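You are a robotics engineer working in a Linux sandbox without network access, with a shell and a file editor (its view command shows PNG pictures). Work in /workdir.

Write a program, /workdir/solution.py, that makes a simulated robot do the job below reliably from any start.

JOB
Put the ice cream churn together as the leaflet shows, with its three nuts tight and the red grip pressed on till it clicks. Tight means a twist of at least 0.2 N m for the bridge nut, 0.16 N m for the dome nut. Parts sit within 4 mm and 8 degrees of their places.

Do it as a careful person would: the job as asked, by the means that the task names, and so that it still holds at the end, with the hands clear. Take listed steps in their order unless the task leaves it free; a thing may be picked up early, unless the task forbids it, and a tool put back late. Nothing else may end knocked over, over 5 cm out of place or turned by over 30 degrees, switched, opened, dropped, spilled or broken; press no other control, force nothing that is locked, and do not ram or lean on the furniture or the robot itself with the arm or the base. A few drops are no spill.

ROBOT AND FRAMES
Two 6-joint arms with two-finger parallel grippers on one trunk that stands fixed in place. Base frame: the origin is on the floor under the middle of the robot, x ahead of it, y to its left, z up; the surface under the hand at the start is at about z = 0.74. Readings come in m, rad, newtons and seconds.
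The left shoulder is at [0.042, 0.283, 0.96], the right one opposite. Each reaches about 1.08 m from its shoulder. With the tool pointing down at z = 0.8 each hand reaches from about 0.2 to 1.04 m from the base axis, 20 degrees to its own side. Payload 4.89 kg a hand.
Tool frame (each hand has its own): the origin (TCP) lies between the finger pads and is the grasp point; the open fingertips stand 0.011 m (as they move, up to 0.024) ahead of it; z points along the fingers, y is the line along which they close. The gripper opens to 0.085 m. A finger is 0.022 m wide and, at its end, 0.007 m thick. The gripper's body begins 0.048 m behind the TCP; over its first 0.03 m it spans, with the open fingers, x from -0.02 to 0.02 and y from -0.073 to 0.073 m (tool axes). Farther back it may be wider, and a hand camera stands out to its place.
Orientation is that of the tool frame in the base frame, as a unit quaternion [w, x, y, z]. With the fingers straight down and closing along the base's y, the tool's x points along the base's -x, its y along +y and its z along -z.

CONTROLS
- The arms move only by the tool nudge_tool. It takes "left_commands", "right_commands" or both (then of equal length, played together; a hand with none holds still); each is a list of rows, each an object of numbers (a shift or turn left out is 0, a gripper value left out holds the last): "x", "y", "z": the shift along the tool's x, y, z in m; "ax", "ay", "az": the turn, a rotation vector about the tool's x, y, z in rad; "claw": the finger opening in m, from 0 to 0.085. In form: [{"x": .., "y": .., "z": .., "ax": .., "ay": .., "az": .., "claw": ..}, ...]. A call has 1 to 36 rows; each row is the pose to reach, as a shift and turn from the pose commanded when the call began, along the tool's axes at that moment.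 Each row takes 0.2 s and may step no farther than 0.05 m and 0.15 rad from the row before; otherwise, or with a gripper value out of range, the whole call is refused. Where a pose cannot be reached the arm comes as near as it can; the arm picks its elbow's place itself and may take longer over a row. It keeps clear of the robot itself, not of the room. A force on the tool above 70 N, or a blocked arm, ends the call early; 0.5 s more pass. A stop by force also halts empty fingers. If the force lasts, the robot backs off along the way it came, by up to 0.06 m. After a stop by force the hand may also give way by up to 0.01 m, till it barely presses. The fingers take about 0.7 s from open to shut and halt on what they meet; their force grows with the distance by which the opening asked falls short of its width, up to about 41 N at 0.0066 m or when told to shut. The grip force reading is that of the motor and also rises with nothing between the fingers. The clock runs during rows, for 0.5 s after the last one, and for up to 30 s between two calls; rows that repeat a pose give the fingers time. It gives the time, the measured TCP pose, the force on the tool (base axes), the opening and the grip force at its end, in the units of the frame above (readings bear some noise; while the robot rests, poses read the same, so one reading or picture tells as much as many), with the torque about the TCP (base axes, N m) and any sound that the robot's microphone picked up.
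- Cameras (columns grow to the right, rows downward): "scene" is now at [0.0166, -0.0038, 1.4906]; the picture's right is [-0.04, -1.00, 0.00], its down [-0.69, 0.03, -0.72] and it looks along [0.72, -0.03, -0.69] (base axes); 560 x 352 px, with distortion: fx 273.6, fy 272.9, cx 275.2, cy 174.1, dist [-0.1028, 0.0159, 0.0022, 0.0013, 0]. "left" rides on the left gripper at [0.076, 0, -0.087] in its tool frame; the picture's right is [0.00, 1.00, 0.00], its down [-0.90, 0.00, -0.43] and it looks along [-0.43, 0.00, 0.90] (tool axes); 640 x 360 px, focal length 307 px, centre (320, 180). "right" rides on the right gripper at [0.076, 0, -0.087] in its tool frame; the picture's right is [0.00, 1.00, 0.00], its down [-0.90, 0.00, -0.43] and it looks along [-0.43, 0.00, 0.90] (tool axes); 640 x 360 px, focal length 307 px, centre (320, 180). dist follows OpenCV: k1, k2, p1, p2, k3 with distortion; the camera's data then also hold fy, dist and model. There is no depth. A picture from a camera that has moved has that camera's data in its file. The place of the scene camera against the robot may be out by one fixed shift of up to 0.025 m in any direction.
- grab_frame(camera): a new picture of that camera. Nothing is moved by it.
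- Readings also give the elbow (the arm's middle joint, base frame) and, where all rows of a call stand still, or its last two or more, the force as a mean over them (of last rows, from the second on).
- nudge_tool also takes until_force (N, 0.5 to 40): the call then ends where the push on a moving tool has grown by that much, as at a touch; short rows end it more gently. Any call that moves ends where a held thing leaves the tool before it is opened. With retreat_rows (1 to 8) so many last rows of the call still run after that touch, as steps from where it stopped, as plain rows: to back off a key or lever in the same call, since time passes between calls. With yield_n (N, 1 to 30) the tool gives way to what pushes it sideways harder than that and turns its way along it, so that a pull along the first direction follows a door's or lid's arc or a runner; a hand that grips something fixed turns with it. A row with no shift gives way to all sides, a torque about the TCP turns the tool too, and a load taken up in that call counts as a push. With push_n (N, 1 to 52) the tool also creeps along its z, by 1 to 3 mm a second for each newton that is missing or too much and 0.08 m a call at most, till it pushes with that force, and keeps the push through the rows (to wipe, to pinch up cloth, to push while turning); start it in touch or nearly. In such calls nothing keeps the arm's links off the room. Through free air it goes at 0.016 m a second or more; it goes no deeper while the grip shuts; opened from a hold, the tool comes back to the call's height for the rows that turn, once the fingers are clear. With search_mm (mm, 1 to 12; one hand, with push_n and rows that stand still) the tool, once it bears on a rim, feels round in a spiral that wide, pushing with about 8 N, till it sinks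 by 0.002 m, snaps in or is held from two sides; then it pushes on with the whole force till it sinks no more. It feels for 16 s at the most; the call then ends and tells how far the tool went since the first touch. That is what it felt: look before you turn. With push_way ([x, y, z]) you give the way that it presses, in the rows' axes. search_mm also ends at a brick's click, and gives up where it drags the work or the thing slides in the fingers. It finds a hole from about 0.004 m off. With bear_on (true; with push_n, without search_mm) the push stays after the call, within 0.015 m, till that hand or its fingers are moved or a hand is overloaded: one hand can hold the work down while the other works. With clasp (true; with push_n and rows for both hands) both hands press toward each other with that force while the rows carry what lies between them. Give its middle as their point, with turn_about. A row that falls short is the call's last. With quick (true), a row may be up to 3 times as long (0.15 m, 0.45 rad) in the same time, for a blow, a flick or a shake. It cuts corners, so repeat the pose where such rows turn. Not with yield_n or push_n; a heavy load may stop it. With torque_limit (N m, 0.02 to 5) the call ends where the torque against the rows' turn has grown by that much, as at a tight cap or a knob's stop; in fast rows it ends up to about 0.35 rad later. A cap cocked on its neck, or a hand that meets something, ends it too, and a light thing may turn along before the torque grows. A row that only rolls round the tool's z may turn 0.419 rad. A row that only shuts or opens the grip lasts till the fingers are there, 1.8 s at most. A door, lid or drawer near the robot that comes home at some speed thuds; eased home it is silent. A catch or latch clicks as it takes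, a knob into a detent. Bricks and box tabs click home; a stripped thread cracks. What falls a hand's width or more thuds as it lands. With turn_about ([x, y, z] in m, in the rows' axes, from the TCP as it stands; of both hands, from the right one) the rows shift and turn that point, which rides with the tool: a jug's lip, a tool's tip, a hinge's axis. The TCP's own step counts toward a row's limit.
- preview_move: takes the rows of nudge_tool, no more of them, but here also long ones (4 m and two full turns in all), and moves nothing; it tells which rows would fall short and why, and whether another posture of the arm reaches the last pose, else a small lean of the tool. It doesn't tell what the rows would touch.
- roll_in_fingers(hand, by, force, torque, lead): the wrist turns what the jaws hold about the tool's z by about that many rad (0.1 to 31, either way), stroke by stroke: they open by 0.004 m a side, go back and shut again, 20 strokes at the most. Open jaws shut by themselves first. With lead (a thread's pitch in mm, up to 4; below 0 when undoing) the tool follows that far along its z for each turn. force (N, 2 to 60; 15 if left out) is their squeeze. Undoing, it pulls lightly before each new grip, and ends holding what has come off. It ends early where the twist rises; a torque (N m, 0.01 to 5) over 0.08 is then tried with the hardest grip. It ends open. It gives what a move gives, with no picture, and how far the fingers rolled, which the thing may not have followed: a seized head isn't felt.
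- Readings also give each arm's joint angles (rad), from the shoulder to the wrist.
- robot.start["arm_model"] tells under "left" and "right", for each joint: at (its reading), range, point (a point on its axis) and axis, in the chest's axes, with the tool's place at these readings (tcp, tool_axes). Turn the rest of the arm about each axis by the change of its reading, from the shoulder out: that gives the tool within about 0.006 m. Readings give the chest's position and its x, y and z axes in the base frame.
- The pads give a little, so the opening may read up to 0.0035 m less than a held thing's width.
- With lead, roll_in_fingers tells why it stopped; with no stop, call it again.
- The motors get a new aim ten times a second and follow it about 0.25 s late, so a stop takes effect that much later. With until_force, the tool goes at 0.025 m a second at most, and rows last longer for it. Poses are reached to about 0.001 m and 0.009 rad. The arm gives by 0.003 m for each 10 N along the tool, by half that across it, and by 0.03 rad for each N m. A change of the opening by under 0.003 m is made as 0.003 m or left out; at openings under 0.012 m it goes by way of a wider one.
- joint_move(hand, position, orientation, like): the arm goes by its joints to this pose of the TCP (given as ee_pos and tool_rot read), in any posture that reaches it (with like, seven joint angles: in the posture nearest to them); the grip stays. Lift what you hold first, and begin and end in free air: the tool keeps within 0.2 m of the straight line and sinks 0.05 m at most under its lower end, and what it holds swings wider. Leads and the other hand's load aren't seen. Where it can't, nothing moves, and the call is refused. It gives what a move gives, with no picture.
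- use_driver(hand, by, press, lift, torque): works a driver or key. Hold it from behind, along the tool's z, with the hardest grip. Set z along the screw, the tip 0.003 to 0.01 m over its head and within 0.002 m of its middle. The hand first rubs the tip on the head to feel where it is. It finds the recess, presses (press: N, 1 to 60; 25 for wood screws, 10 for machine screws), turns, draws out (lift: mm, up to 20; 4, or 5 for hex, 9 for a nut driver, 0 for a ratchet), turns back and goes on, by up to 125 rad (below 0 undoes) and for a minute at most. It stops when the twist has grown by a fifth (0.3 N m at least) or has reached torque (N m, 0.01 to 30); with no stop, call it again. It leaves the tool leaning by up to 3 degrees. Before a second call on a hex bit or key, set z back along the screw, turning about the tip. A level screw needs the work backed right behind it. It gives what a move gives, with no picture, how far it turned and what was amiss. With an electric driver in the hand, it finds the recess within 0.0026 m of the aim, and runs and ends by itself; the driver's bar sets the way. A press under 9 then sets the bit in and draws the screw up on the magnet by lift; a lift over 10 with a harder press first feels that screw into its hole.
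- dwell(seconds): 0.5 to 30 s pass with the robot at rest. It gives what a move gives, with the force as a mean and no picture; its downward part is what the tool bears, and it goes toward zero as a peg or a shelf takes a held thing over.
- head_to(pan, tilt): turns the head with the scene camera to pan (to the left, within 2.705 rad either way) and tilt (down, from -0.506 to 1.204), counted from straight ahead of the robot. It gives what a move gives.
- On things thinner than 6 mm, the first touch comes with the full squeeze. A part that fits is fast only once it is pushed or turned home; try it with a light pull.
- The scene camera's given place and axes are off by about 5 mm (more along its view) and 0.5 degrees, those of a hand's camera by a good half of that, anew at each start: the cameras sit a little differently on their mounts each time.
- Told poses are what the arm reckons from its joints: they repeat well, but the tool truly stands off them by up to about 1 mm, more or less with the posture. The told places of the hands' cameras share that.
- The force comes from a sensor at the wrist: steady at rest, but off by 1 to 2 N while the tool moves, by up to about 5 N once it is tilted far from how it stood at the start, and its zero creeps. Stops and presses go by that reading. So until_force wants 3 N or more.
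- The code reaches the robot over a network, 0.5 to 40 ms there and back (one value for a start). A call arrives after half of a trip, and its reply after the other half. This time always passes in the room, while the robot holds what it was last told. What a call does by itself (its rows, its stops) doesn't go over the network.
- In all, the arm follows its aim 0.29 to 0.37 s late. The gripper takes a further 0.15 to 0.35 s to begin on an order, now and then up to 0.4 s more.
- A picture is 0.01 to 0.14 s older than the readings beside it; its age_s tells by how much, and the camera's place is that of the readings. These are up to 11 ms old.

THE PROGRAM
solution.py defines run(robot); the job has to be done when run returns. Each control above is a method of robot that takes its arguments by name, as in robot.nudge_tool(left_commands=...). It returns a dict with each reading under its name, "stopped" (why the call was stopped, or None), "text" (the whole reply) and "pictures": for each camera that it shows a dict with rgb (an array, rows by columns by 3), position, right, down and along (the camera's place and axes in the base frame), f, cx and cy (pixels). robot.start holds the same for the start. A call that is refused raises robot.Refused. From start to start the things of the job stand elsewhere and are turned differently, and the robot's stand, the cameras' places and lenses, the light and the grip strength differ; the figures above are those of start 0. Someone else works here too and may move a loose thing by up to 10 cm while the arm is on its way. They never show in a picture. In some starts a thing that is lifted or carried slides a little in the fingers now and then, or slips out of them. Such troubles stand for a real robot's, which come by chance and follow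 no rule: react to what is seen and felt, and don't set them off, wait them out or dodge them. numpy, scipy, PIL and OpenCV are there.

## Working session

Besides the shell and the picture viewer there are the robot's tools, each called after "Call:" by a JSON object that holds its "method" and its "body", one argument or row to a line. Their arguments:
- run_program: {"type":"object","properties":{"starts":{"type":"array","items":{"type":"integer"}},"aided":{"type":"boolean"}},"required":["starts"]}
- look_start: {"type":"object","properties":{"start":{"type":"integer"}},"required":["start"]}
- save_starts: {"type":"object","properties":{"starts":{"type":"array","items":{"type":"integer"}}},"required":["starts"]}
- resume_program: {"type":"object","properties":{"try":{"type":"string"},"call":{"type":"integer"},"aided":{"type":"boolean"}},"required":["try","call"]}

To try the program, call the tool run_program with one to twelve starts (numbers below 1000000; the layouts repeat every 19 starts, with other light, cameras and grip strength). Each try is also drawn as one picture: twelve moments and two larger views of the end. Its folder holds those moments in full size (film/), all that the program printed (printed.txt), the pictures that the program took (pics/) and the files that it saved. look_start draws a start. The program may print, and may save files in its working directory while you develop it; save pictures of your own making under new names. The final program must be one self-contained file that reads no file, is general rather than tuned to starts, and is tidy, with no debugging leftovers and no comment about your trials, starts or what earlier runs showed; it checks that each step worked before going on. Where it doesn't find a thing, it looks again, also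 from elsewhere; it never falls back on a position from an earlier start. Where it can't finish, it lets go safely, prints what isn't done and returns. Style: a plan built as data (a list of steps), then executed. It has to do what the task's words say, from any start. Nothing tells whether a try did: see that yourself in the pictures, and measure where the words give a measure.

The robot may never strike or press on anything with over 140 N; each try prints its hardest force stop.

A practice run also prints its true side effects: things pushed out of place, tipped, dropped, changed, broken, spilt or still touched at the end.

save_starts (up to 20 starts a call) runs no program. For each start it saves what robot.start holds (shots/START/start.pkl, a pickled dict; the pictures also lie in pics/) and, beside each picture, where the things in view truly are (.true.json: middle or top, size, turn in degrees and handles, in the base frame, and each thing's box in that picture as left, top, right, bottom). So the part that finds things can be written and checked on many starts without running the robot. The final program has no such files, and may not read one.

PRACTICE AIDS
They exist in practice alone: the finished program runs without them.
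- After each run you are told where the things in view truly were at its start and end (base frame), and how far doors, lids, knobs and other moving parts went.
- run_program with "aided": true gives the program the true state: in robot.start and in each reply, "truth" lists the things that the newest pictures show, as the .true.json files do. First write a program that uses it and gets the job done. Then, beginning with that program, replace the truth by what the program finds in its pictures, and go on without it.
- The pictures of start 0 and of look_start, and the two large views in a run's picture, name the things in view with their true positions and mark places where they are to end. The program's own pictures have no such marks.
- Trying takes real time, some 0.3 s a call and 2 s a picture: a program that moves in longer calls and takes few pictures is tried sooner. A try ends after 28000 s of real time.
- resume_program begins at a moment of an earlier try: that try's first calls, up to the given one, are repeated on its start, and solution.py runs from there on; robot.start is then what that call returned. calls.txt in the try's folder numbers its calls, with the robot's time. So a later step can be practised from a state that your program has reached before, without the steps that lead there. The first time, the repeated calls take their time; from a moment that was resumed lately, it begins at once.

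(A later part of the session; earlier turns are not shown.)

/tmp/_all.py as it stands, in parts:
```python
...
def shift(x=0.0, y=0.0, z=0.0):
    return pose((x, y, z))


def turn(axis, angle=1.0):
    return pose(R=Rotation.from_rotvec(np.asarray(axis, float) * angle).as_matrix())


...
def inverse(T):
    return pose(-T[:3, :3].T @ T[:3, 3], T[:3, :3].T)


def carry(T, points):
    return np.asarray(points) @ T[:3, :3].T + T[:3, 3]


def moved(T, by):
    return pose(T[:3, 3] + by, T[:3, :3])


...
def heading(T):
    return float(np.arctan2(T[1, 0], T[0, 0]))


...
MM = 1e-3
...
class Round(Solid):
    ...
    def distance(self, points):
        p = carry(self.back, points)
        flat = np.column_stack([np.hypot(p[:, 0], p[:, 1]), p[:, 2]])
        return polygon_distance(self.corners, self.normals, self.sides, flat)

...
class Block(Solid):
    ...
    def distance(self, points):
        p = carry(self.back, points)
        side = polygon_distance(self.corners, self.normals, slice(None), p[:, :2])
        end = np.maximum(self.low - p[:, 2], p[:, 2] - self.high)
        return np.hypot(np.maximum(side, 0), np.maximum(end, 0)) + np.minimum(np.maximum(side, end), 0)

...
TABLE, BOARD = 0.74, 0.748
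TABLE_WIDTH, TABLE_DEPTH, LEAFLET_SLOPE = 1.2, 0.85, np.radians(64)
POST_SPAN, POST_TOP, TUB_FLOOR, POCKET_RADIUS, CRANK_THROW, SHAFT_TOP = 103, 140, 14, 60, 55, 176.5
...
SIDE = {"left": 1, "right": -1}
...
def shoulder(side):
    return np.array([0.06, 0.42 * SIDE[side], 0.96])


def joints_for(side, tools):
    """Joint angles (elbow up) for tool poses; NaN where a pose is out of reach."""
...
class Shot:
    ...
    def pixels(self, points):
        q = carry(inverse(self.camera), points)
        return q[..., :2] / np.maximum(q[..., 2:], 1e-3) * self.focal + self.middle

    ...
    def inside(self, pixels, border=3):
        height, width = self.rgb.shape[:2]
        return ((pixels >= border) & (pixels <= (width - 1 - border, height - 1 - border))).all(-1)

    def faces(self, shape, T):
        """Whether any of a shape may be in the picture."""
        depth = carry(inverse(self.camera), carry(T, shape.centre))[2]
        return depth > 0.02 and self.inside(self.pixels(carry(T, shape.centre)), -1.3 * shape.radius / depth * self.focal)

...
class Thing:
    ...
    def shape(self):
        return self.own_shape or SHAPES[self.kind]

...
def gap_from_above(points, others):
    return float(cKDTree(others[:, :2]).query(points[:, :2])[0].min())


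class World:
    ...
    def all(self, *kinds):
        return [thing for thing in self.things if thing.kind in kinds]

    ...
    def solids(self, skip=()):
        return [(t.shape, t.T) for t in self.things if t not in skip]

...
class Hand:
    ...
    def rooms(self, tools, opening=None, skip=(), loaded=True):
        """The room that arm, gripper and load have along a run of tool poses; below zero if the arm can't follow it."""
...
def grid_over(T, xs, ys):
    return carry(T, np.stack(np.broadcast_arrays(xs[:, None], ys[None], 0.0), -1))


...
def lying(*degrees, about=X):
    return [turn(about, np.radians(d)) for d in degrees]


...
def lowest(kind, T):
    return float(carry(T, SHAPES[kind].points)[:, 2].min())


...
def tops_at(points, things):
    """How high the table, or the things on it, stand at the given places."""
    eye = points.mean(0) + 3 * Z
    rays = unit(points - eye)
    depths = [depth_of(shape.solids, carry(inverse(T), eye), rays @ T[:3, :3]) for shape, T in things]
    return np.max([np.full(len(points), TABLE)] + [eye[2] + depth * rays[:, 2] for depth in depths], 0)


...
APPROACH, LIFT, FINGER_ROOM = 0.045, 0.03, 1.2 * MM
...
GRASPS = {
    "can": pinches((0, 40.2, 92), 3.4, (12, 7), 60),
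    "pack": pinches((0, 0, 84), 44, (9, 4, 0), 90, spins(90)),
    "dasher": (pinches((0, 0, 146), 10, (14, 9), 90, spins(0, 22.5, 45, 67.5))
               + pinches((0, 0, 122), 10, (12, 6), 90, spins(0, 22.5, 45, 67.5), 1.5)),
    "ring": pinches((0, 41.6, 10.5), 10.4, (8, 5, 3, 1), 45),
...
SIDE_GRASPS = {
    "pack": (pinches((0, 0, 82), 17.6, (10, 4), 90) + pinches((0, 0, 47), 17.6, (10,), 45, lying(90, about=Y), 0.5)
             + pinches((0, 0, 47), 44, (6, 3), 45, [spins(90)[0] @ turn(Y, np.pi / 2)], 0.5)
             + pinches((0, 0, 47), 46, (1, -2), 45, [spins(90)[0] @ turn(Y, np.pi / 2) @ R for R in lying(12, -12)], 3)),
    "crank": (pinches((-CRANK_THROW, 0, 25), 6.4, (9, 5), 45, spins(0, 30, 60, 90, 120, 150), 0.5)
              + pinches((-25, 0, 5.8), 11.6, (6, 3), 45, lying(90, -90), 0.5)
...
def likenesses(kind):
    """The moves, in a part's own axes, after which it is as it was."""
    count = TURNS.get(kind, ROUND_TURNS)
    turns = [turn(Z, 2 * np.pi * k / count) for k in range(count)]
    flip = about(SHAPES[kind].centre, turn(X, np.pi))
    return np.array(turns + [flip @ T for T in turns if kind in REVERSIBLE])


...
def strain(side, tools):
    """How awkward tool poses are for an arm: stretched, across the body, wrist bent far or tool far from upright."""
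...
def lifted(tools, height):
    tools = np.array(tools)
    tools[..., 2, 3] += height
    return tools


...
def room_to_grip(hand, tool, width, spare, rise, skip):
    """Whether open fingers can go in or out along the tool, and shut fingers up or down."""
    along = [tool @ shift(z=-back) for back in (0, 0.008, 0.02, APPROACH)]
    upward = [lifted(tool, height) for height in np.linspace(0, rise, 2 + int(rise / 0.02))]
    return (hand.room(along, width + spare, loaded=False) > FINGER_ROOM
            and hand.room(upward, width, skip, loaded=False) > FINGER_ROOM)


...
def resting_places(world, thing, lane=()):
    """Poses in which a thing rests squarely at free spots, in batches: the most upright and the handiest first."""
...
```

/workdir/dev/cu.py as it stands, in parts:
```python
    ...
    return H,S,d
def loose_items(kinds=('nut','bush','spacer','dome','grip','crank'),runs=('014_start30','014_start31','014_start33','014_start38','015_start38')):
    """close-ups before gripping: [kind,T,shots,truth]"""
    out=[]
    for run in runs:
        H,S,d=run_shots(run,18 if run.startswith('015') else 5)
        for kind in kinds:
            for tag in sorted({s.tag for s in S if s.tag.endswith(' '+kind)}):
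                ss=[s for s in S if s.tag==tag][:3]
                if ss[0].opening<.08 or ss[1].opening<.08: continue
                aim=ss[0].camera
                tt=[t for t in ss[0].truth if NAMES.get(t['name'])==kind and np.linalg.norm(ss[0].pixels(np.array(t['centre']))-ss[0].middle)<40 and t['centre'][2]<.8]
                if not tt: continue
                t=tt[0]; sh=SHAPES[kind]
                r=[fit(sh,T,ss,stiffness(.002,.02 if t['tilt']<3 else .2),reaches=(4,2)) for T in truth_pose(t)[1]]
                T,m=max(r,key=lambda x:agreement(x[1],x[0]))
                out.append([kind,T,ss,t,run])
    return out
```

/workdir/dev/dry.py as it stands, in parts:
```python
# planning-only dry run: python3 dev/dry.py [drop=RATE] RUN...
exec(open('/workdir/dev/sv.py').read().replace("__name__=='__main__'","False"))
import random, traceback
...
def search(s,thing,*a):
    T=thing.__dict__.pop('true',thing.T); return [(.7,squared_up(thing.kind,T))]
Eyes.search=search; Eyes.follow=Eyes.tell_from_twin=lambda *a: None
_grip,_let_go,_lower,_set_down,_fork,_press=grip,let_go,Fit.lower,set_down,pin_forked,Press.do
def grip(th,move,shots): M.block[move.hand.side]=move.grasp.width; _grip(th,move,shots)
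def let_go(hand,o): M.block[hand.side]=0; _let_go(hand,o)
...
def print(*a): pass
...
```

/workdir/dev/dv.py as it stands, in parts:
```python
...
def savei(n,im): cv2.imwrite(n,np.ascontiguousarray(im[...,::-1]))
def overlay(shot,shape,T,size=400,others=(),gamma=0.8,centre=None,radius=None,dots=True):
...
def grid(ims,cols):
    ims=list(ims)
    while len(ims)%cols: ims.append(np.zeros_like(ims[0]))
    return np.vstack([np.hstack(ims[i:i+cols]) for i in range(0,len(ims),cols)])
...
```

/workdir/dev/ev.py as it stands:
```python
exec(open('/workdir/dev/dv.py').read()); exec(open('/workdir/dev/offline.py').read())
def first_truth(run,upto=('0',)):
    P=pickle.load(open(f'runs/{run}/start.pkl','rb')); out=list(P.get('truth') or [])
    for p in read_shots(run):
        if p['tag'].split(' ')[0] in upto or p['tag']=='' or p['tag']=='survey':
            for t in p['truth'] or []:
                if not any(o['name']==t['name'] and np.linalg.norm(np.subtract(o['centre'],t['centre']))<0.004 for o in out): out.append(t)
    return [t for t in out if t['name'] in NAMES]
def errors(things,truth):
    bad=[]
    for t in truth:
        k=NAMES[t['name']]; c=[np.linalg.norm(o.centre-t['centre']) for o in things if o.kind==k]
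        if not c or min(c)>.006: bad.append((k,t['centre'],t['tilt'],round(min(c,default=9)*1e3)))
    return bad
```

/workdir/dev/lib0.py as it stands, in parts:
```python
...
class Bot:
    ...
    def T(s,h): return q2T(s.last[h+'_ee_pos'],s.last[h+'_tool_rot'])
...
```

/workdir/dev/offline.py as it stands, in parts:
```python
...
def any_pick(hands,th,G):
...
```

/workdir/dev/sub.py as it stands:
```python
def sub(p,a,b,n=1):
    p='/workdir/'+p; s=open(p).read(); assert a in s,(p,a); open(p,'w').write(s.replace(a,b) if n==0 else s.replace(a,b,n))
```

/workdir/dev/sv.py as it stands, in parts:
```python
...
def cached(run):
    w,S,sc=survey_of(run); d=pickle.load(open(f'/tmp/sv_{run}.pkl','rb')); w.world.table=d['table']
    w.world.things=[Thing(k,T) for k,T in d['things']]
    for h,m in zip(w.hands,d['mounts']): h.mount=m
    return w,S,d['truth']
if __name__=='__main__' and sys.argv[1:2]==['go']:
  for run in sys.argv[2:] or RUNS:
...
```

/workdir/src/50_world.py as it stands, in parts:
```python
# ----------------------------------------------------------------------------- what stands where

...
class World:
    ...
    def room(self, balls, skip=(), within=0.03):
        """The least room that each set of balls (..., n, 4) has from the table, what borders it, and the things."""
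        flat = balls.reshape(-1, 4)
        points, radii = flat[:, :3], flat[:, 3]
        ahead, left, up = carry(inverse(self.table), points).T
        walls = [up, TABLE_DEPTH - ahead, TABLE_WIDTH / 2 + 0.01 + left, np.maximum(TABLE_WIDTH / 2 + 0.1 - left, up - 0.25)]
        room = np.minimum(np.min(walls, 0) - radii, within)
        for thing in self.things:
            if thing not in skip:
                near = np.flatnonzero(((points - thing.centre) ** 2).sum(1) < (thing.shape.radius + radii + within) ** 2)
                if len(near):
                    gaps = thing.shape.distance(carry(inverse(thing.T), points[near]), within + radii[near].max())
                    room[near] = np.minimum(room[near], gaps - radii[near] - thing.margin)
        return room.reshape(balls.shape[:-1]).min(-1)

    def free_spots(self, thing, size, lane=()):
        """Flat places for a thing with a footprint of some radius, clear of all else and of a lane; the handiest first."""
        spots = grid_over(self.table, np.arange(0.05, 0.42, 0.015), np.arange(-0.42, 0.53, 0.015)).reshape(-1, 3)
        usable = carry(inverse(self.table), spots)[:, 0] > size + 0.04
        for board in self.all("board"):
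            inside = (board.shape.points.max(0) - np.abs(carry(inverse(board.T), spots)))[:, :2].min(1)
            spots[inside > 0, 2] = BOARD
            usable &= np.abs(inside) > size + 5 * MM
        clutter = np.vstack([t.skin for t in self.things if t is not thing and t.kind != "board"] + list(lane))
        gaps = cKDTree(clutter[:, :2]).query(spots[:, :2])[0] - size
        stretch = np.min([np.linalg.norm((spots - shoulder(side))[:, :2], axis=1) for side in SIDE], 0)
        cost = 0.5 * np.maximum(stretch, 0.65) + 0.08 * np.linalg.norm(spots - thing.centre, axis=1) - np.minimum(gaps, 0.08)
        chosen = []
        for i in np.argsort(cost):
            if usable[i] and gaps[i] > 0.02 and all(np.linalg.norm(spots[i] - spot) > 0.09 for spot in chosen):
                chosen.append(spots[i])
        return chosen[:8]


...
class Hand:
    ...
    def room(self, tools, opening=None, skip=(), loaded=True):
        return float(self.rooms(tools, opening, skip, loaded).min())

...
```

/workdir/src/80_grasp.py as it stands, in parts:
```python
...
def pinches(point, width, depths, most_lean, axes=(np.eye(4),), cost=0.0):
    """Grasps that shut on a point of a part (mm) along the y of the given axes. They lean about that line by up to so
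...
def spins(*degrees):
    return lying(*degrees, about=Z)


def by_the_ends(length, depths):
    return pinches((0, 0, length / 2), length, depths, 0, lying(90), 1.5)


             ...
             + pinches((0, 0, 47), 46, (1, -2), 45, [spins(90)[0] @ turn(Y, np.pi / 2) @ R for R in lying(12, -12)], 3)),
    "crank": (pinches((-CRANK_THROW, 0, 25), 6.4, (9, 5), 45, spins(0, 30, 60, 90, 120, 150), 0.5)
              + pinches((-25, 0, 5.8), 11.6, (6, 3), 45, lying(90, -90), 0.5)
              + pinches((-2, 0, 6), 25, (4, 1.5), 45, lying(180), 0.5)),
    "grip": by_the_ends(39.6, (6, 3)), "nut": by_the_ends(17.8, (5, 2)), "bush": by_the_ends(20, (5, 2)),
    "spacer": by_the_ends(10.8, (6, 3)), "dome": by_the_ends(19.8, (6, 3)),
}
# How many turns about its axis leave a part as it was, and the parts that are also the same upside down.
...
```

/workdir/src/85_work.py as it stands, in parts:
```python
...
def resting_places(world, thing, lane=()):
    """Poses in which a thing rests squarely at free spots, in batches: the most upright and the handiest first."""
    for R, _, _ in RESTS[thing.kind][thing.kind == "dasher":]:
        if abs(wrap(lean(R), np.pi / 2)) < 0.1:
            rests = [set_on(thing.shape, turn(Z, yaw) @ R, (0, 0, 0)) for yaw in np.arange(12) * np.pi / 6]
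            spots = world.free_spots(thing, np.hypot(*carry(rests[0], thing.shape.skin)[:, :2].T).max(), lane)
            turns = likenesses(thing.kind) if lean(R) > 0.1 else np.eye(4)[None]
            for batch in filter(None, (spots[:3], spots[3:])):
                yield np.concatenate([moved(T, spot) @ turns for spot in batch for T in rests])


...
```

```bash
cd /workdir; cat > /tmp/t.py <<'EOF'
exec(open('/workdir/dev/sv.py').read().replace("__name__=='__main__'","False"))
w,S,tr=cached('014_start31')
for t in w.world.things: t.margin={'board':0,'leaflet':.01,'racks':MM,'holders':MM}.get(t.kind,3*MM)
th=w.world.all('bush')[0]; th.margin=0; print(th.T, w.world.table)
print(any_pick(w.hands,th,SIDE_GRASPS['bush']))
th.T=lifted(th.T,TABLE-lowest('bush',th.T)); print(any_pick(w.hands,th,SIDE_GRASPS['bush']))
for b in w.world.all('board'): print(b.T[:3,3],heading(b.T),carry(inverse(b.T),th.centre))
EOF
python3 /tmp/t.py; grep -n -i "bush" runs/014_start31/log.txt | cut -c1-150 | head -20; ls runs/014_start31 runs/014_start31/film
```

```text
[[ 0.029  0.038  0.999  0.948]
 [ 0.001 -0.999  0.038 -0.333]
 [ 1.     0.    -0.029  0.752]
 [ 0.     0.     0.     1.   ]] [[1.    0.    0.    0.575]
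 [0.    1.    0.    0.015]
 [0.    0.    1.    0.74 ]
 [0.    0.    0.    1.   ]]
unreachable
unreachable
[ 0.779 -0.289  0.739] 0.0005864480670584689 [ 0.178 -0.044  0.014]
[0.766 0.315 0.739] -0.03392805046890863 [ 0.214 -0.641  0.014]
17:[19] found bush 0.33
142:[331] neighbour bush 0.81 0.19
189:[442] == 15 put the bush into the bridge real 1959 sim 1243
190:[446] locate bush 0.21 0.25 [ 0.8203 -0.3846  0.7482] 0 0.7382
191:[452] search bush 0.18 0.32
192:[456] locate bush 0.01 0.03 [ 0.8274 -0.3979  0.7573] 39 0.7447
193:[464] search bush 0.35 0.26
194:[484] search bush None 0.34
195:[488] locate bush 0.24 0.25 [ 0.8845 -0.3764  0.7495] 0 0.7395
196:[488] TROUBLE the bush is not to be seen
197:[494] search bush 0.18 0.29
198:[502] search bush 0.35 0.31
199:[507] locate bush 0.18 0.25 [ 0.8849 -0.3759  0.7507] 0 0.7407
200:[531] search bush None 0.29
201:[531] TROUBLE the bush is not to be seen
202:[537] search bush 0.18 0.33
203:[541] locate bush 0.22 0.22 [ 0.8853 -0.3751  0.7484] 0 0.7384
204:[549] search bush 0.35 0.31
205:[554] locate bush 0.18 0.23 [ 0.8857 -0.3754  0.7498] 0 0.7398
206:[575] search bush None 0.34
runs/014_start31:
calls.txt
film
film.png
log.txt
pics
printed.txt
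shots.pkl
solution.py
start.pkl
state0.pkl
state1.pkl
state10.pkl
state11.pkl
state12.pkl
state13.pkl
state14.pkl
state15.pkl
state2.pkl
state3.pkl
state4.pkl
state5.pkl
state6.pkl
state7.pkl
state8.pkl
state9.pkl

runs/014_start31/film:
00_0s.png
01_69s.png
02_127s.png
03_185s.png
04_264s.png
05_373s.png
06_583s.png
07_800s.png
08_1031s.png
09_1247s.png
10_1544s.png
11_1732s.png
```

```bash
cd /workdir; export OMP_NUM_THREADS=1 OPENBLAS_NUM_THREADS=1; cat > /tmp/e.py <<'EOF'
exec(open('/workdir/dev/sub.py').read())
sub('src/80_grasp.py','''def by_the_ends(length, depths):
    return pinches((0, 0, length / 2), length, depths, 0, lying(90), 1.5)
''','''def anyhow(length, height, width):
    """Grasps on a small round part from the side of its foot, at a height where it has some width, or by its two ends."""
    return (pinches((0, 0, height), width, (4, 1.5, -1), 75, lying(180), 1)
            + pinches((0, 0, length / 2), length, (5.5, 2.5), 0, lying(90), 1.5))
''')
sub('src/80_grasp.py','''    "grip": by_the_ends(39.6, (6, 3)), "nut": by_the_ends(17.8, (5, 2)), "bush": by_the_ends(20, (5, 2)),
    "spacer": by_the_ends(10.8, (6, 3)), "dome": by_the_ends(19.8, (6, 3)),
''','''    "grip": anyhow(39.6, 14, 22), "nut": anyhow(17.8, 12.4, 27.2), "bush": anyhow(20, 14, 25.4),
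    "spacer": anyhow(10.8, 6, 21), "dome": anyhow(19.8, 6, 23),
''')
sub('dev/dry.py','''    T=thing.__dict__.pop('true',thing.T); return''','''    T=thing.__dict__.pop('true',thing.T)
    if thing.shape.radius<.025:
        sk=carry(T,thing.shape.skin); T=lifted(T,max(0,(tops_at(sk,s.world.solids([t for t in s.world.things if t.kind!='board']))-sk[:,2]).max()))
    thing.T=T; return''')
EOF
python3 /tmp/e.py; (timeout 560 python3 -u dev/dry.py 008_start2{1,3,0,2,4} > /tmp/d1.txt 2>&1 &  timeout 560 python3 -u dev/dry.py 014_start{31,32,33} 008_start2{5,6,8} > /tmp/d2.txt 2>&1; wait); cat /tmp/d1.txt /tmp/d2.txt | cut -c1-600
```

```text
008_start21 ok 50s calls 348 rows 3310 pics 156 | 6:move right 1.4 [30, 60]; 19:steady 2.09 right [ 0.13 -0.96 -0.26]; 21:move right 0.0 [2, 90]
008_start23 FAILED put the dasher into the can 82s calls 120 rows 1314 pics 63 | 1:towed None [0 0 0]; 5:move left 1.4 [45, 45]; 6:move left 1.4 [45, 45]; 7:TROUBLE no grasp on the dasher was found; 7:TROUBLE no grasp on the dasher was found; 7:TROUBLE no grasp on the dasher was found; 7:TROUBLE no grasp on the dasher was found; 7:TROUBLE no grasp on the dasher was found; 7:TROUBLE no grasp on the dasher was found; 7:TROUBLE no grasp on the dasher was found
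008_start20 ok 42s calls 350 rows 3394 pics 158 | 1:towed None [0 0 0]; 6:move left 1.4 [45, 45]; 13:move right 1.4 [33, 75]; 19:steady 0.0 left [ 0.14  0.85 -0.5 ]; 21:move right 0.0 [3, 90]
008_start22 ok 67s calls 375 rows 3589 pics 165 | 1:towed None [0 0 0]; 5:move left 1.4 [30, 60]; 6:aside pack 0 [0.72 0.32 0.75]; 19:steady 0.0 right [-0.46 -0.73 -0.5 ]; 21:aside grip 88 [ 0.68 -0.31  0.76]; 21:move right 0.7 [28, 60]
014_start31 ok 188s calls 409 rows 3929 pics 178 | 1:aside ring 0 [0.73 0.26 0.75]; 1:towed None [0 0 0]; 5:move left 1.4 [30, 60]; 6:aside pack 0 [0.7  0.53 0.74]; 15:aside bush 90 [ 0.68 -0.33  0.76]; 15:aside bush 0 [ 0.69 -0.33  0.75]; 89s before 16; 18:aside dome 90 [ 0.65 -0.21  0.76]; 18:move right 1.4 [60, 30]; 56s before 19; 19:steady 0.0 left [ 0.9   0.35 -0.26]; 21:move right 0.7 [13, 75]
014_start32 ok 49s calls 370 rows 3483 pics 162 | 1:towed None [0 0 0]; 15:aside bush 0 [ 0.66 -0.39  0.75]; 19:steady 0.0 left [ 0.26  0.83 -0.5 ]; 21:move right 0.7 [27, 60]
014_start33 ok 52s calls 350 rows 3332 pics 158 | 1:towed None [0 0 0]; 19:steady 0.0 left [-0.29  0.82 -0.5 ]; 21:move right 0.7 [27, 60]
008_start25 ok 49s calls 379 rows 3635 pics 168 | 1:towed None [0 0 0]; 4:aside pack 0 [0.67 0.54 0.74]; 4:move left 1.4 [30, 60]; 6:aside pack 0 [0.64 0.14 0.74]; 19:steady 0.0 left [ 0.14  0.86 -0.5 ]; 21:move right 0.7 [26, 60]
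008_start26 ok 50s calls 368 rows 3515 pics 166 | 1:towed None [0 0 0]; 6:aside pack 0 [0.64 0.47 0.74]; 17:aside crank 0 [ 0.8  -0.39  0.75]; 19:steady 0.0 left [ 0.2   0.84 -0.5 ]; 21:move right 0.7 [41, 45]
008_start28 ok 39s calls 368 rows 3561 pics 162 | 1:aside ring 0 [0.82 0.24 0.75]; 1:towed None [0 0 0]; 5:move left 1.4 [45, 45]; 6:move left 1.4 [30, 60]; 19:steady 0.0 right [ 0.11 -0.86 -0.5 ]; 21:move right 0.7 [30, 60]
```

```bash
cd /workdir; cat > /tmp/t.py <<'EOF'
exec(open('/workdir/dev/sv.py').read().replace("__name__=='__main__'","False"))
w,S,tr=cached('008_start23')
for t in w.world.things: t.margin={'board':0,'leaflet':.01,'racks':MM,'holders':MM}.get(t.kind,3*MM)
th=w.world.all('dasher')[0]; th.margin=0; print(th.T, lowest('dasher',th.T),[t for t in tr if 'dasher' in t['name']])
print(any_pick(w.hands,th,GRASPS['dasher']))
for b in w.world.things: print(b.kind,b.centre,round(gap_from_above(b.skin,th.skin),3))
ims=[overlay(s,th.shape,th.T,330) for s in S if s.faces(th.shape,th.T) and s.inside(s.pixels(th.centre),20)][:3]
savei('v/a.png',grid(ims,3))
EOF
python3 /tmp/t.py
```

```text
[[ 0.029 -0.03   0.999  0.971]
 [ 0.717 -0.696 -0.042 -0.416]
 [ 0.696  0.718  0.001  0.768]
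 [ 0.     0.     0.     1.   ]] 0.7408343876790774 [{'name': 'churn dasher', 'centre': [1.06, -0.419, 0.767], 'size': [0.072, 0.072, 0.177], 'yaw': -92.0, 'tilt': 90, 'foot_top_z': [0.716, 0.818]}]
unreachable
tub [0.864 0.007 0.82 ] 0.305
board [ 0.773 -0.3    0.744] 0.036
holders [ 0.821 -0.199  0.755] 0.212
board [0.78  0.319 0.744] 0.571
racks [0.778 0.352 0.756] 0.717
leaflet [ 1.134 -0.115  0.884] 0.077
bridge [0.652 0.319 0.76 ] 0.681
lid [0.745 0.379 0.76 ] 0.765
ring [0.76  0.231 0.754] 0.618
pack [0.935 0.304 0.795] 0.687
pack [0.835 0.344 0.796] 0.731
pack [1.04  0.45  0.749] 0.809
pack [0.777 0.546 0.749] 0.912
can [0.927 0.214 0.797] 0.569
dasher [ 1.059 -0.42   0.768] 0.0
crank [ 0.829 -0.321  0.765] 0.134
grip [ 0.673 -0.313  0.759] 0.293
bush [ 0.836 -0.274  0.758] 0.18
dome [ 0.62  -0.445  0.759] 0.339
spacer [ 0.799 -0.404  0.754] 0.162
nut [ 0.908 -0.214  0.757] 0.182
nut [ 0.741 -0.187  0.757] 0.308
```

View /workdir/v/a.png

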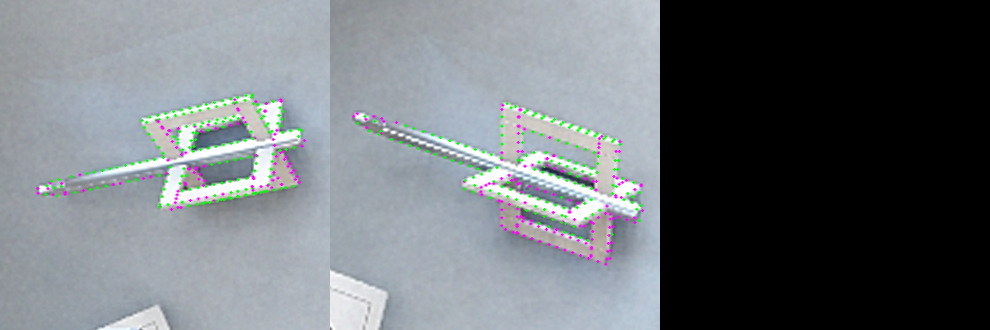

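```bash
cd /workdir; export OMP_NUM_THREADS=1 OPENBLAS_NUM_THREADS=1; cat > /tmp/e.py <<'EOF'
exec(open('/workdir/dev/sub.py').read())
sub('src/80_grasp.py','''    "crank": (pinches((-CRANK_THROW, 0, 25)''','''    "dasher": [grasp for height in (104, 125, 146)
               for grasp in pinches((0, 0, height), 10, (10,), 90, [R @ turn(X, np.pi) for R in spins(0, 45)], height / 40 - 2.5)],
    "crank": (pinches((-CRANK_THROW, 0, 25)''')
EOF
python3 /tmp/e.py; (timeout 400 python3 -u dev/dry.py 008_start2{3,4} > /tmp/d1.txt 2>&1 &  timeout 400 python3 -u dev/sv.py go 008_start24 014_start31 > /tmp/d2.txt 2>&1; wait); cat /tmp/d1.txt /tmp/d2.txt | cut -c1-700
```

```text
008_start23 FAILED put the dasher into the can 111s calls 120 rows 1314 pics 63 | 1:towed None [0 0 0]; 5:move left 1.4 [45, 45]; 6:move left 1.4 [45, 45]; 7:TROUBLE no grasp on the dasher was found; 7:TROUBLE no grasp on the dasher was found; 7:TROUBLE no grasp on the dasher was found; 7:TROUBLE no grasp on the dasher was found; 7:TROUBLE no grasp on the dasher was found; 7:TROUBLE no grasp on the dasher was found; 7:TROUBLE no grasp on the dasher was found
008_start24 ok 49s calls 374 rows 3559 pics 166 | 1:towed None [0 0 0]; 6:aside pack 0 [0.79 0.46 0.74]; 17:aside crank 0 [ 0.71 -0.33  0.75]; 19:steady 0.0 left [-0.25  0.83 -0.5 ]; 21:move right 0.7 [41, 45]
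008_start24 64 missing [] [] 16 can 0.61 dasher 0.43 crank 0.52 grip 0.51 bush 0.58 dome 0.41 spacer 0.44 nut 0.55 nut 0.53
014_start31 59 missing [] [] 16 can 0.64 dasher 0.46 crank 0.56 grip 0.56 bush 0.35 dome 0.40 spacer 0.45 nut 0.58 nut 0.38
```

```bash
cd /workdir; cat > /tmp/t.py <<'EOF'
exec(open('/workdir/dev/sv.py').read().replace("__name__=='__main__'","False"))
w,S,tr=cached('008_start23')
for t in w.world.things: t.margin={'board':0,'leaflet':.01,'racks':MM,'holders':MM}.get(t.kind,3*MM)
th=w.world.all('dasher')[0]; th.margin=0
print(any_pick(w.hands,th,SIDE_GRASPS['dasher']))
h=w.hands[1]
for g in SIDE_GRASPS['dasher']:
    for L in likenesses('dasher'):
        T=th.T@L@g.at
        if abs(T[2,1])<.2 and T[2,2]<-.2 and T[2,0]>=0:
            q=joints_for('right',T); print(T[:3,3],T[:3,2],q,strain('right',T),why(h,T,.018) if np.isfinite(q).all() else '')
EOF
python3 /tmp/t.py | grep -v "nan nan"
```

```text
blocked: -9mm grip[  8.  22. -23.] ['dasher'] | -9mm grip[  8.  22. -23.] ['dasher'] | -37mm arm16 ['spacer']
```

```bash
cd /workdir; sed -i 's/ and T\[2,0\]>=0//' /tmp/t.py; python3 /tmp/t.py | grep -v "nan nan" | cut -c1-170; python3 /tmp/t.py | grep "nan nan" | cut -c1-60 | head -20
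```

```text
blocked: -9mm grip[  8.  22. -23.] ['dasher'] | -9mm grip[  8.  22. -23.] ['dasher'] | -37mm arm16 ['spacer']
[ 1.068 -0.42   0.781] [ 0.5   -0.034 -0.865] [-0.143  1.348  0.516  2.388  1.533 -0.094] 2.0918817822407383 -5mm grip[  8.  22. -23.] ['dasher']
[ 1.064 -0.42   0.779] [ 0.707 -0.04  -0.706] [-0.15   1.306  0.778  2.868  1.505 -0.087] 1.5698752905742033 -9mm grip[  8.  22. -23.] ['dasher']
[ 1.062 -0.42   0.776] [ 0.866 -0.044 -0.499] [-0.157  1.372  0.838  3.257  1.479 -0.07 ] 1.9266123581608683 -37mm arm16 ['spacer']
[ 1.061 -0.42   0.772] [ 0.965 -0.045 -0.257] [-0.162  1.514  0.736  3.559  1.459 -0.045] 3.0291083095494433 -89mm arm16 room[ 0.794 -0.404  0.709]
[ 1.061 -0.42   0.772] [ 0.965 -0.045 -0.257] [-0.162  1.514  0.736  3.559  1.459 -0.045] 3.0291083095494433 -89mm arm16 room[ 0.794 -0.404  0.709]
[ 1.062 -0.42   0.776] [ 0.866 -0.044 -0.499] [-0.157  1.372  0.838  3.257  1.479 -0.07 ] 1.926612358160868 -37mm arm16 ['spacer']
[ 1.064 -0.42   0.779] [ 0.707 -0.04  -0.706] [-0.15   1.306  0.778  2.868  1.505 -0.087] 1.5698752905742028 -9mm grip[  8.  22. -23.] ['dasher']
[ 1.068 -0.42   0.781] [ 0.5   -0.034 -0.865] [-0.143  1.348  0.516  2.388  1.533 -0.094] 2.0918817822407383 -5mm grip[  8.  22. -23.] ['dasher']
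[ 1.085 -0.421  0.779] [ 0.707 -0.04  -0.706] [-0.147  1.375  0.627  2.787  1.507 -0.085] 2.1076479416491445 -4mm grip[ 12. -16. -30.] ['dasher']
[ 1.083 -0.421  0.776] [ 0.866 -0.044 -0.499] [-0.154  1.432  0.702  3.18   1.482 -0.069] 2.412632439312917 -36mm arm16 ['spacer']
[ 1.082 -0.421  0.772] [ 0.965 -0.045 -0.257] [-0.158  1.58   0.581  3.47   1.462 -0.044] 3.581591975446154 -89mm arm16 room[ 0.815 -0.405  0.709]
[ 1.082 -0.421  0.772] [ 0.965 -0.045 -0.257] [-0.158  1.58   0.581  3.47   1.462 -0.044] 3.581591975446154 -89mm arm16 room[ 0.815 -0.405  0.709]
[ 1.083 -0.421  0.776] [ 0.866 -0.044 -0.499] [-0.154  1.432  0.702  3.18   1.482 -0.069] 2.4126324393129175 -36mm arm16 ['spacer']
[ 1.085 -0.421  0.779] [ 0.707 -0.04  -0.706] [-0.147  1.375  0.627  2.787  1.507 -0.085] 2.1076479416491445 -4mm grip[ 12. -16. -30.] ['dasher']
[ 1.106 -0.422  0.779] [ 0.707 -0.04  -0.706] [-0.145  1.467  0.428  2.68   1.509 -0.083] 2.817180560591128 -7mm grip[  81.   -4. -100.] ['dasher']
[ 1.104 -0.422  0.776] [ 0.866 -0.044 -0.499] [-0.151  1.507  0.534  3.087  1.484 -0.067] 3.0134243314278057 -28mm arm16 ['spacer']
[ 1.103 -0.422  0.772] [ 0.965 -0.045 -0.257] [-0.155  1.675  0.367  3.351  1.465 -0.044] inf -89mm arm16 room[ 0.836 -0.406  0.709]
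[ 1.103 -0.422  0.772] [ 0.965 -0.045 -0.257] [-0.155  1.675  0.367  3.351  1.465 -0.044] inf -89mm arm16 room[ 0.836 -0.406  0.709]
[ 1.104 -0.422  0.776] [ 0.866 -0.044 -0.499] [-0.151  1.507  0.534  3.087  1.484 -0.067] 3.013424331427806 -28mm arm16 ['spacer']
[ 1.106 -0.422  0.779] [ 0.707 -0.04  -0.706] [-0.145  1.467  0.428  2.68   1.509 -0.083] 2.8171805605911278 -7mm grip[  81.   -4. -100.] ['dasher']
[ 1.075 -0.421  0.783] [ 0.001 -0.015 -1.   ] [nan nan nan n
[ 1.075 -0.421  0.783] [ 0.001 -0.015 -1.   ] [nan nan nan n
[ 1.071 -0.42   0.783] [ 0.259 -0.025 -0.965] [nan nan nan n
[ 1.071 -0.42   0.783] [ 0.259 -0.025 -0.965] [nan nan nan n
[ 1.068 -0.42   0.781] [ 0.5   -0.034 -0.865] [nan nan nan n
[ 1.064 -0.42   0.779] [ 0.707 -0.04  -0.706] [nan nan nan n
[ 1.062 -0.42   0.776] [ 0.866 -0.044 -0.499] [nan nan nan n
[ 1.061 -0.42   0.772] [ 0.965 -0.045 -0.257] [nan nan nan n
[ 1.061 -0.42   0.772] [ 0.965 -0.045 -0.257] [nan nan nan n
[ 1.062 -0.42   0.776] [ 0.866 -0.044 -0.499] [nan nan nan n
[ 1.064 -0.42   0.779] [ 0.707 -0.04  -0.706] [nan nan nan n
[ 1.068 -0.42   0.781] [ 0.5   -0.034 -0.865] [nan nan nan n
[ 1.071 -0.42   0.783] [ 0.259 -0.025 -0.965] [nan nan nan n
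[ 1.071 -0.42   0.783] [ 0.259 -0.025 -0.965] [nan nan nan n
[ 1.075 -0.421  0.783] [ 0.001 -0.015 -1.   ] [nan nan nan n
[ 1.075 -0.421  0.783] [ 0.001 -0.015 -1.   ] [nan nan nan n
[ 1.096 -0.421  0.783] [ 0.001 -0.015 -1.   ] [nan nan nan n
[ 1.096 -0.421  0.783] [ 0.001 -0.015 -1.   ] [nan nan nan n
[ 1.092 -0.421  0.783] [ 0.259 -0.025 -0.965] [nan nan nan n
[ 1.092 -0.421  0.783] [ 0.259 -0.025 -0.965] [nan nan nan n
```

```bash
cd /workdir; export OMP_NUM_THREADS=1 OPENBLAS_NUM_THREADS=1; cat > /tmp/e.py <<'EOF'
exec(open('/workdir/dev/sub.py').read())
sub('src/80_grasp.py','''    "dasher": [grasp for height in (104, 125, 146)
               for grasp in pinches((0, 0, height), 10, (10,), 90, [R @ turn(X, np.pi) for R in spins(0, 45)], height / 40 - 2.5)],
''','''    "dasher": (pinches((0, 0, 112), 10, (10,), 90, [R @ turn(X, np.pi) for R in spins(0, 45)])
               + pinches((31.5, 0, 66), 4, (7,), 45, lying(90, about=Y)) + pinches((31.5, 0, 35), 4, (7,), 45, lying(90, about=Y), 1)),
''')
EOF
python3 /tmp/e.py; timeout 400 python3 -u dev/dry.py 008_start23 v > /tmp/d1.txt 2>&1; grep -A12 "^STEP.*dasher into" /tmp/d1.txt | cut -c1-150| head -30; tail -1 /tmp/d1.txt
```

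```text
STEP Fit(name='put the dasher into the can', kind='dasher', seat='can', places=(array([[1.   , 0.   , 0.   , 0.   ],
       [0.   , 1.   , 0.   , 0.  
locate dasher 0.7 0.7 [ 1.059 -0.42   0.768] 90 0.7408
TROUBLE no grasp on the dasher was found
STEP Fit(name='put the dasher into the can', kind='dasher', seat='can', places=(array([[1.   , 0.   , 0.   , 0.   ],
       [0.   , 1.   , 0.   , 0.  
locate dasher 0.7 0.7 [ 1.059 -0.42   0.768] 90 0.7408
TROUBLE no grasp on the dasher was found
STEP Fit(name='put the dasher into the can', kind='dasher', seat='can', places=(array([[1.   , 0.   , 0.   , 0.   ],
       [0.   , 1.   , 0.   , 0.  
locate dasher 0.7 0.7 [ 1.059 -0.42   0.768] 90 0.7408
TROUBLE no grasp on the dasher was found
STEP Fit(name='put the dasher into the can', kind='dasher', seat='can', places=(array([[1.   , 0.   , 0.   , 0.   ],
       [0.   , 1.   , 0.   , 0.  
locate dasher 0.7 0.7 [ 1.059 -0.42   0.768] 90 0.7408
TROUBLE no grasp on the dasher was found
STEP Fit(name='put the dasher into the can', kind='dasher', seat='can', places=(array([[1.   , 0.   , 0.   , 0.   ],
       [0.   , 1.   , 0.   , 0.  
locate dasher 0.7 0.7 [ 1.059 -0.42   0.768] 90 0.7408
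TROUBLE no grasp on the dasher was found
STEP Fit(name='put the dasher into the can', kind='dasher', seat='can', places=(array([[1.   , 0.   , 0.   , 0.   ],
       [0.   , 1.   , 0.   , 0.  
locate dasher 0.7 0.7 [ 1.059 -0.42   0.768] 90 0.7408
TROUBLE no grasp on the dasher was found
STEP Fit(name='put the dasher into the can', kind='dasher', seat='can', places=(array([[1.   , 0.   , 0.   , 0.   ],
       [0.   , 1.   , 0.   , 0.  
locate dasher 0.7 0.7 [ 1.059 -0.42   0.768] 90 0.7408
TROUBLE no grasp on the dasher was found
008_start23 FAILED put the dasher into the can 89s calls 120 rows 1314 pics 63 | 1:towed None [0 0 0]; 5:move left 1.4 [45, 45]; 6:move left 1.4 [45, 
008_start23 FAILED put the dasher into the can 89s calls 120 rows 1314 pics 63 | 1:towed None [0 0 0]; 5:move left 1.4 [45, 45]; 6:move left 1.4 [45, 45]; 7:TROUBLE no grasp on the dasher was found; 7:TROUBLE no grasp on the dasher was found; 7:TROUBLE no grasp on the dasher was found; 7:TROUBLE no grasp on the dasher was found; 7:TROUBLE no grasp on the dasher was found; 7:TROUBLE no grasp on the dasher was found; 7:TROUBLE no grasp on the dasher was found
```

```bash
cd /workdir; cat > /tmp/t.py <<'EOF'
exec(open('/workdir/dev/sv.py').read().replace("__name__=='__main__'","False"))
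w,S,tr=cached('008_start23')
for t in w.world.things: t.margin={'board':0,'leaflet':.01,'racks':MM,'holders':MM}.get(t.kind,3*MM)
th=w.world.all('dasher')[0]; th.margin=0
print(any_pick(w.hands,th,SIDE_GRASPS['dasher']))
h=w.hands[1]
for g in SIDE_GRASPS['dasher']:
    for L in likenesses('dasher'):
        T=th.T@L@g.at; c=strain('right',T)
        if np.isfinite(c) and T[2,2]<-.55 and (abs(T[2,1])<.2 or g.width<.005): print(T[:3,3],T[:3,2],round(g.width,3),joints_for('right',T)[2].round(2),np.round(c,1),np.round(strain('right',lifted(T,LIFT)),1),why(h,T,g.width+.008),'|',why(h,T@shift(z=-APPROACH),g.width+.008))
for g in resting_places(w.world,th): print(len(g),g[::48,:3,3])
EOF
python3 /tmp/t.py | cut -c1-170
```

```text
blocked: -9mm grip[ 12. -16. -22.] ['dasher'] | -9mm grip[ 12. -17. -22.] ['dasher'] | -37mm arm16 ['spacer']
[ 1.075 -0.421  0.781] [ 0.5   -0.034 -0.865] 0.01 0.43 2.4 2.4 -3mm grip[  8.  22. -23.] ['dasher'] | 4mm arm12 room[ 0.827 -0.531  0.979]
[ 1.072 -0.421  0.779] [ 0.707 -0.04  -0.706] 0.01 0.72 1.8 1.7 -9mm grip[ 12. -17. -22.] ['dasher'] | -1mm grip[ 10. -15.  24.] ['dasher']
[ 1.072 -0.421  0.779] [ 0.707 -0.04  -0.706] 0.01 0.72 1.8 1.7 -9mm grip[ 12. -16. -22.] ['dasher'] | -1mm grip[ 10. -15.  24.] ['dasher']
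[ 1.075 -0.421  0.781] [ 0.5   -0.034 -0.865] 0.01 0.43 2.4 2.4 -3mm grip[  8. -22. -23.] ['dasher'] | 4mm arm12 room[ 0.827 -0.531  0.979]
[ 1.029 -0.385  0.801] [ 0.474 -0.642 -0.602] 0.004 0.54 3.9 3.9 4mm grip[-10.  -7.   8.] ['dasher'] | 20mm arm14 ['leaflet']
[ 1.029 -0.385  0.801] [ 0.474 -0.642 -0.602] 0.004 0.54 3.5 3.4 4mm grip[10.  7.  8.] ['dasher'] | 20mm arm14 ['leaflet']
[ 1.027 -0.451  0.802] [ 0.526  0.581 -0.621] 0.004 0.77 2.6 2.5 -151mm arm12 room[ 0.767 -0.686  0.91 ] | -171mm arm12 room[ 0.739 -0.706  0.941]
[ 1.    -0.452  0.803] [ 0.288  0.661 -0.693] 0.004 0.6 3.0 3.0 -166mm arm12 room[ 0.789 -0.701  0.966] | -190mm arm12 room[ 0.773 -0.725  1.001]
[ 0.998 -0.384  0.801] [ 0.474 -0.642 -0.602] 0.004 0.77 3.1 3.1 4mm grip[ 0. -7. 15.] ['dasher'] | 20mm arm18 ['leaflet']
[ 0.998 -0.384  0.801] [ 0.474 -0.642 -0.602] 0.004 0.77 2.6 2.6 4mm grip[-0.  7. 15.] ['dasher'] | 20mm arm18 ['leaflet']
[ 0.996 -0.45   0.802] [ 0.526  0.581 -0.621] 0.004 0.95 1.9 1.9 -148mm arm12 room[ 0.735 -0.683  0.911] | -168mm arm12 room[ 0.706 -0.703  0.943]
```

```bash
cd /workdir; cat > /tmp/t.py <<'EOF'
exec(open('/workdir/dev/sv.py').read().replace("__name__=='__main__'","False"))
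w,S,tr=cached('008_start23')
for t in w.world.things: t.margin={'board':0,'leaflet':.01,'racks':MM,'holders':MM}.get(t.kind,3*MM)
th=w.world.all('dasher')[0]; th.margin=0
h=w.hands[1]
for g in SIDE_GRASPS['dasher']:
    for L in likenesses('dasher'):
        T=th.T@L@g.at; c=strain('right',T)
        if np.isfinite(c) and T[2,2]<-.55 and T[1,2]<-.3 and g.width<.005:
            along=[T@shift(z=-b) for b in (0,.008,.02,APPROACH)]
            print(h.rooms(along,.012),h.rooms([lifted(T,z) for z in (0,.015,.03)],.004,[th]),[why(h,lifted(T,z),.004) for z in (.03,)],room_to_grip(h,T,.004,.008,LIFT,[th]))
for g in resting_places(w.world,th): print(len(g),g[::48,:3,3])
EOF
python3 /tmp/t.py | cut -c1-170
```

```text
[0.004 0.004 0.005 0.02 ] [0.02 0.02 0.02] ["12mm grip[-10.  -8.  24.] ['dasher']"] True
[0.004 0.004 0.005 0.02 ] [0.02 0.02 0.02] ["12mm grip[10.  8. 24.] ['dasher']"] True
[0.004 0.004 0.005 0.022] [0.02 0.02 0.02] ["12mm grip[-10.  -8.  24.] ['dasher']"] True
[0.004 0.004 0.005 0.022] [0.02 0.02 0.02] ["12mm grip[10.  8. 24.] ['dasher']"] True
```

```bash
cd /workdir; export OMP_NUM_THREADS=1 OPENBLAS_NUM_THREADS=1; sed -n '/^class Shape/,$p' src/20_solids.py | head -60; cat > /tmp/e.py <<'EOF'
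exec(open('/workdir/dev/sub.py').read())
s=open('src/50_world.py').read(); a=s.index('    def free_spots'); b=s.index('# ------',a)
s=s[:a]+'''    def floor_at(self, points):
        """The height of the flat under each point, the table's or a board's; NaN next to an edge."""
        local = carry(inverse(self.table), points)
        floor = np.where((local[..., 0] > 0.04) & (np.abs(local[..., 1]) < TABLE_WIDTH / 2 - 0.04), TABLE, np.nan)
        for board in self.all("board"):
            inside = (board.shape.points.max(0) - np.abs(carry(inverse(board.T), points)))[..., :2].min(-1)
            floor = np.where(inside > 6 * MM, BOARD, np.where(inside < -6 * MM, floor, np.nan))
        return floor

    def free_places(self, thing, rests, lane=()):
        """For some spots, the handiest first: those of a thing's rests that stand there on one flat, clear of all else
        and of a lane."""
        spots = grid_over(self.table, np.arange(0.05, 0.42, 0.015), np.arange(-0.42, 0.53, 0.015)).reshape(-1, 3)
        spots[:, 2] = self.floor_at(spots)
        spots = spots[np.isfinite(spots[:, 2])]
        clutter = cKDTree(np.vstack([t.skin for t in self.things if t is not thing and t.kind != "board"] + list(lane))[:, :2])
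        gaps = []
        for T in rests:
            skin = carry(T, thing.shape.skin)
            feet, skin = skin[skin[:, 2] < 0.012], skin[::1 + len(skin) // 40]
            flat = (self.floor_at(spots[:, None] + feet) == spots[:, 2:]).all(1)
            gaps.append(flat * np.minimum(clutter.query(spots[:, None, :2] + skin[:, :2], distance_upper_bound=0.08)[0].min(1), 0.08))
        gaps = np.transpose(gaps)
        stretch = np.min([np.linalg.norm((spots - shoulder(side))[:, :2], axis=1) for side in SIDE], 0)
        cost = 0.5 * np.maximum(stretch, 0.65) + 0.08 * np.linalg.norm(spots - thing.centre, axis=1) - gaps.mean(1)
        chosen = []
        for i in np.argsort(cost):
            if gaps[i].max() > 0.02 and all(np.linalg.norm(spots[i] - spots[k]) > 0.09 for k in chosen):
                chosen.append(i)
        return [[moved(T, spots[i]) for T, gap in zip(rests, gaps[i]) if gap > 0.02] for i in chosen[:8]]


'''+s[b:]
open('src/50_world.py','w').write(s)
sub('src/85_work.py','''            spots = world.free_spots(thing, np.hypot(*carry(rests[0], thing.shape.skin)[:, :2].T).max(), lane)
''','''            spots = world.free_places(thing, rests, lane)
''')
sub('src/85_work.py','''np.concatenate([moved(T, spot) @ turns for spot in batch for T in rests])''','''np.concatenate([T @ turns for places in batch for T in places])''')
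EOF
python3 /tmp/e.py; timeout 400 python3 -u dev/dry.py 008_start23 v > /tmp/d1.txt 2>&1; grep -A12 "^STEP.*dasher into" /tmp/d1.txt | cut -c1-150| sed -n 3,14p; tail -1 /tmp/d1.txt
```

```text
class Shape:
    """Solids that move as one. Those given as bulk hide and hinder, but their edges are not looked for."""

    def __init__(self, solids, bulk=()):
        self.solids = list(solids) + list(bulk)
        self.samples = np.vstack([s.samples for s in solids])
        self.paints = np.concatenate([np.full(len(s.samples), s.paint or "", "U8") for s in solids])
        self.sharp = (self.samples[:, 2] * self.samples[:, 3]).sum(1) < CREASE
        self.points = np.vstack([s.samples[:, 0] for s in self.solids])
        self.centre = (self.points.min(0) + self.points.max(0)) / 2
        self.radius = np.linalg.norm(self.points - self.centre, axis=1).max()
        cells = np.round(self.points / max(2.5 * MM, self.radius / 9)).astype(int)
        self.skin = self.points[np.unique(cells, axis=0, return_index=True)[1]]

    def distance(self, points, within=0.03):
        """Signed distance of points from the shape; exact where it is less than `within`."""
        best = np.full(len(points), within)
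        for solid in self.solids:
            near = np.flatnonzero(((points - solid.centre) ** 2).sum(1) < (solid.radius + within) ** 2)
            if len(near):
                best[near] = np.minimum(best[near], solid.distance(points[near]))
        return best

    def edges(self, eye, spacing):
        """Edge points seen from the eye: place, direction, way out of the shape, paint, whether on its outline."""
        to_eye = eye - self.samples[:, 0]
        front = (self.samples[:, 2:] * to_eye[:, None]).sum(-1) > 0
        rim = front[:, 0] != front[:, 1]
        rows = np.flatnonzero(rim | (self.sharp & front[:, 0]))
        seen_length = np.linalg.norm(np.cross(self.samples[rows, 1], unit(to_eye[rows])), axis=1) * EDGE_STEP
        rows = rows[np.diff(np.floor(np.cumsum(seen_length) / spacing), prepend=0) > 0]
        points, along = self.samples[rows, 0], self.samples[rows, 1]
        out = unit(self.samples[rows, 2] + self.samples[rows, 3])
        probe = points + 0.6 * MM * out - eye
        reach = np.linalg.norm(probe, axis=1)
        met = depth_of(self.solids, eye, probe / reach[:, None])
        keep = met > reach
        return points[keep], along[keep], out[keep], self.paints[rows][keep], (rim[rows] & np.isinf(met))[keep]


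locate dasher 0.7 0.7 [ 1.059 -0.42   0.768] 90 0.7408
TROUBLE no grasp on the dasher was found
STEP Fit(name='put the dasher into the can', kind='dasher', seat='can', places=(array([[1.   , 0.   , 0.   , 0.   ],
       [0.   , 1.   , 0.   , 0.  
locate dasher 0.7 0.7 [ 1.059 -0.42   0.768] 90 0.7408
TROUBLE no grasp on the dasher was found
STEP Fit(name='put the dasher into the can', kind='dasher', seat='can', places=(array([[1.   , 0.   , 0.   , 0.   ],
       [0.   , 1.   , 0.   , 0.  
locate dasher 0.7 0.7 [ 1.059 -0.42   0.768] 90 0.7408
TROUBLE no grasp on the dasher was found
STEP Fit(name='put the dasher into the can', kind='dasher', seat='can', places=(array([[1.   , 0.   , 0.   , 0.   ],
       [0.   , 1.   , 0.   , 0.  
008_start23 FAILED put the dasher into the can 167s calls 120 rows 1314 pics 63 | 1:towed None [0 0 0]; 5:move left 1.4 [45, 45]; 6:move left 1.4 [45, 45]; 7:TROUBLE no grasp on the dasher was found; 7:TROUBLE no grasp on the dasher was found; 7:TROUBLE no grasp on the dasher was found; 7:TROUBLE no grasp on the dasher was found; 7:TROUBLE no grasp on the dasher was found; 7:TROUBLE no grasp on the dasher was found; 7:TROUBLE no grasp on the dasher was found
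```

```bash
cd /workdir; export OMP_NUM_THREADS=1 OPENBLAS_NUM_THREADS=1; cat > /tmp/e.py <<'EOF'
exec(open('/workdir/dev/sub.py').read())
sub('src/50_world.py','''                near = np.flatnonzero(((points - thing.centre) ** 2).sum(1) < (thing.shape.radius + radii + within) ** 2)
                if len(near):
                    gaps = thing.shape.distance(carry(inverse(thing.T), points[near]), within + radii[near].max())
                    room[near] = np.minimum(room[near], gaps - radii[near] - thing.margin)
''','''                wanted = radii + thing.margin
                near = np.flatnonzero(((points - thing.centre) ** 2).sum(1) < (thing.shape.radius + wanted + within) ** 2)
                if len(near):
                    gaps = thing.shape.distance(carry(inverse(thing.T), points[near]), within + wanted[near].max())
                    room[near] = np.minimum(room[near], gaps - wanted[near])
''')
EOF
python3 /tmp/e.py; (timeout 400 python3 -u dev/dry.py 008_start23 014_start29  > /tmp/d1.txt 2>&1 & timeout 400 python3 -u dev/dry.py 008_start28 008_start22 008_start25 > /tmp/d2.txt 2>&1; wait) ; cat /tmp/d1.txt /tmp/d2.txt | cut -c1-500
```

```text
008_start23 ok 232s calls 409 rows 4038 pics 174 | 1:towed None [0 0 0]; 5:move left 1.4 [45, 45]; 6:move left 1.4 [45, 45]; 7:aside dasher 90 [ 0.61 -0.37  0.77]; 7:move right 0.0 [30, 60]; 18:aside dome 90 [ 0.65 -0.22  0.76]; 18:aside dome 90 [ 0.64 -0.41  0.76]; 18:move right 1.4 [60, 30]; 179s before 19; 19:steady -1.05 left [-0.51  0.7  -0.5 ]; 21:move right 0.7 [39, 45]
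014_start29 ok 40s calls 393 rows 3804 pics 170 | 1:towed None [0 0 0]; 4:aside pack 0 [0.72 0.3  0.75]; 5:aside pack 0 [0.72 0.3  0.75]; 6:aside pack 0 [0.81 0.54 0.74]; 19:steady 0.0 left [ 0.92  0.28 -0.26]; 21:move right 0.0 [2, 90]
008_start28 ok 44s calls 367 rows 3538 pics 162 | 1:aside ring 0 [0.82 0.24 0.75]; 1:towed None [0 0 0]; 5:move left 1.4 [45, 45]; 6:move left 1.4 [30, 60]; 19:steady 0.0 right [ 0.11 -0.86 -0.5 ]; 21:move right 0.7 [30, 60]
008_start22 ok 72s calls 374 rows 3585 pics 165 | 1:towed None [0 0 0]; 5:move left 1.4 [30, 60]; 6:aside pack 0 [0.7  0.32 0.75]; 19:steady 0.0 right [-0.46 -0.73 -0.5 ]; 21:aside grip 88 [ 0.68 -0.31  0.76]; 21:move right 0.7 [28, 60]; 26s before 22
008_start25 ok 56s calls 378 rows 3616 pics 168 | 1:towed None [0 0 0]; 4:aside pack 0 [0.67 0.54 0.74]; 4:move left 1.4 [30, 60]; 6:aside pack 0 [0.64 0.14 0.74]; 19:steady 0.0 left [ 0.14  0.86 -0.5 ]; 21:move right 0.7 [26, 60]
```

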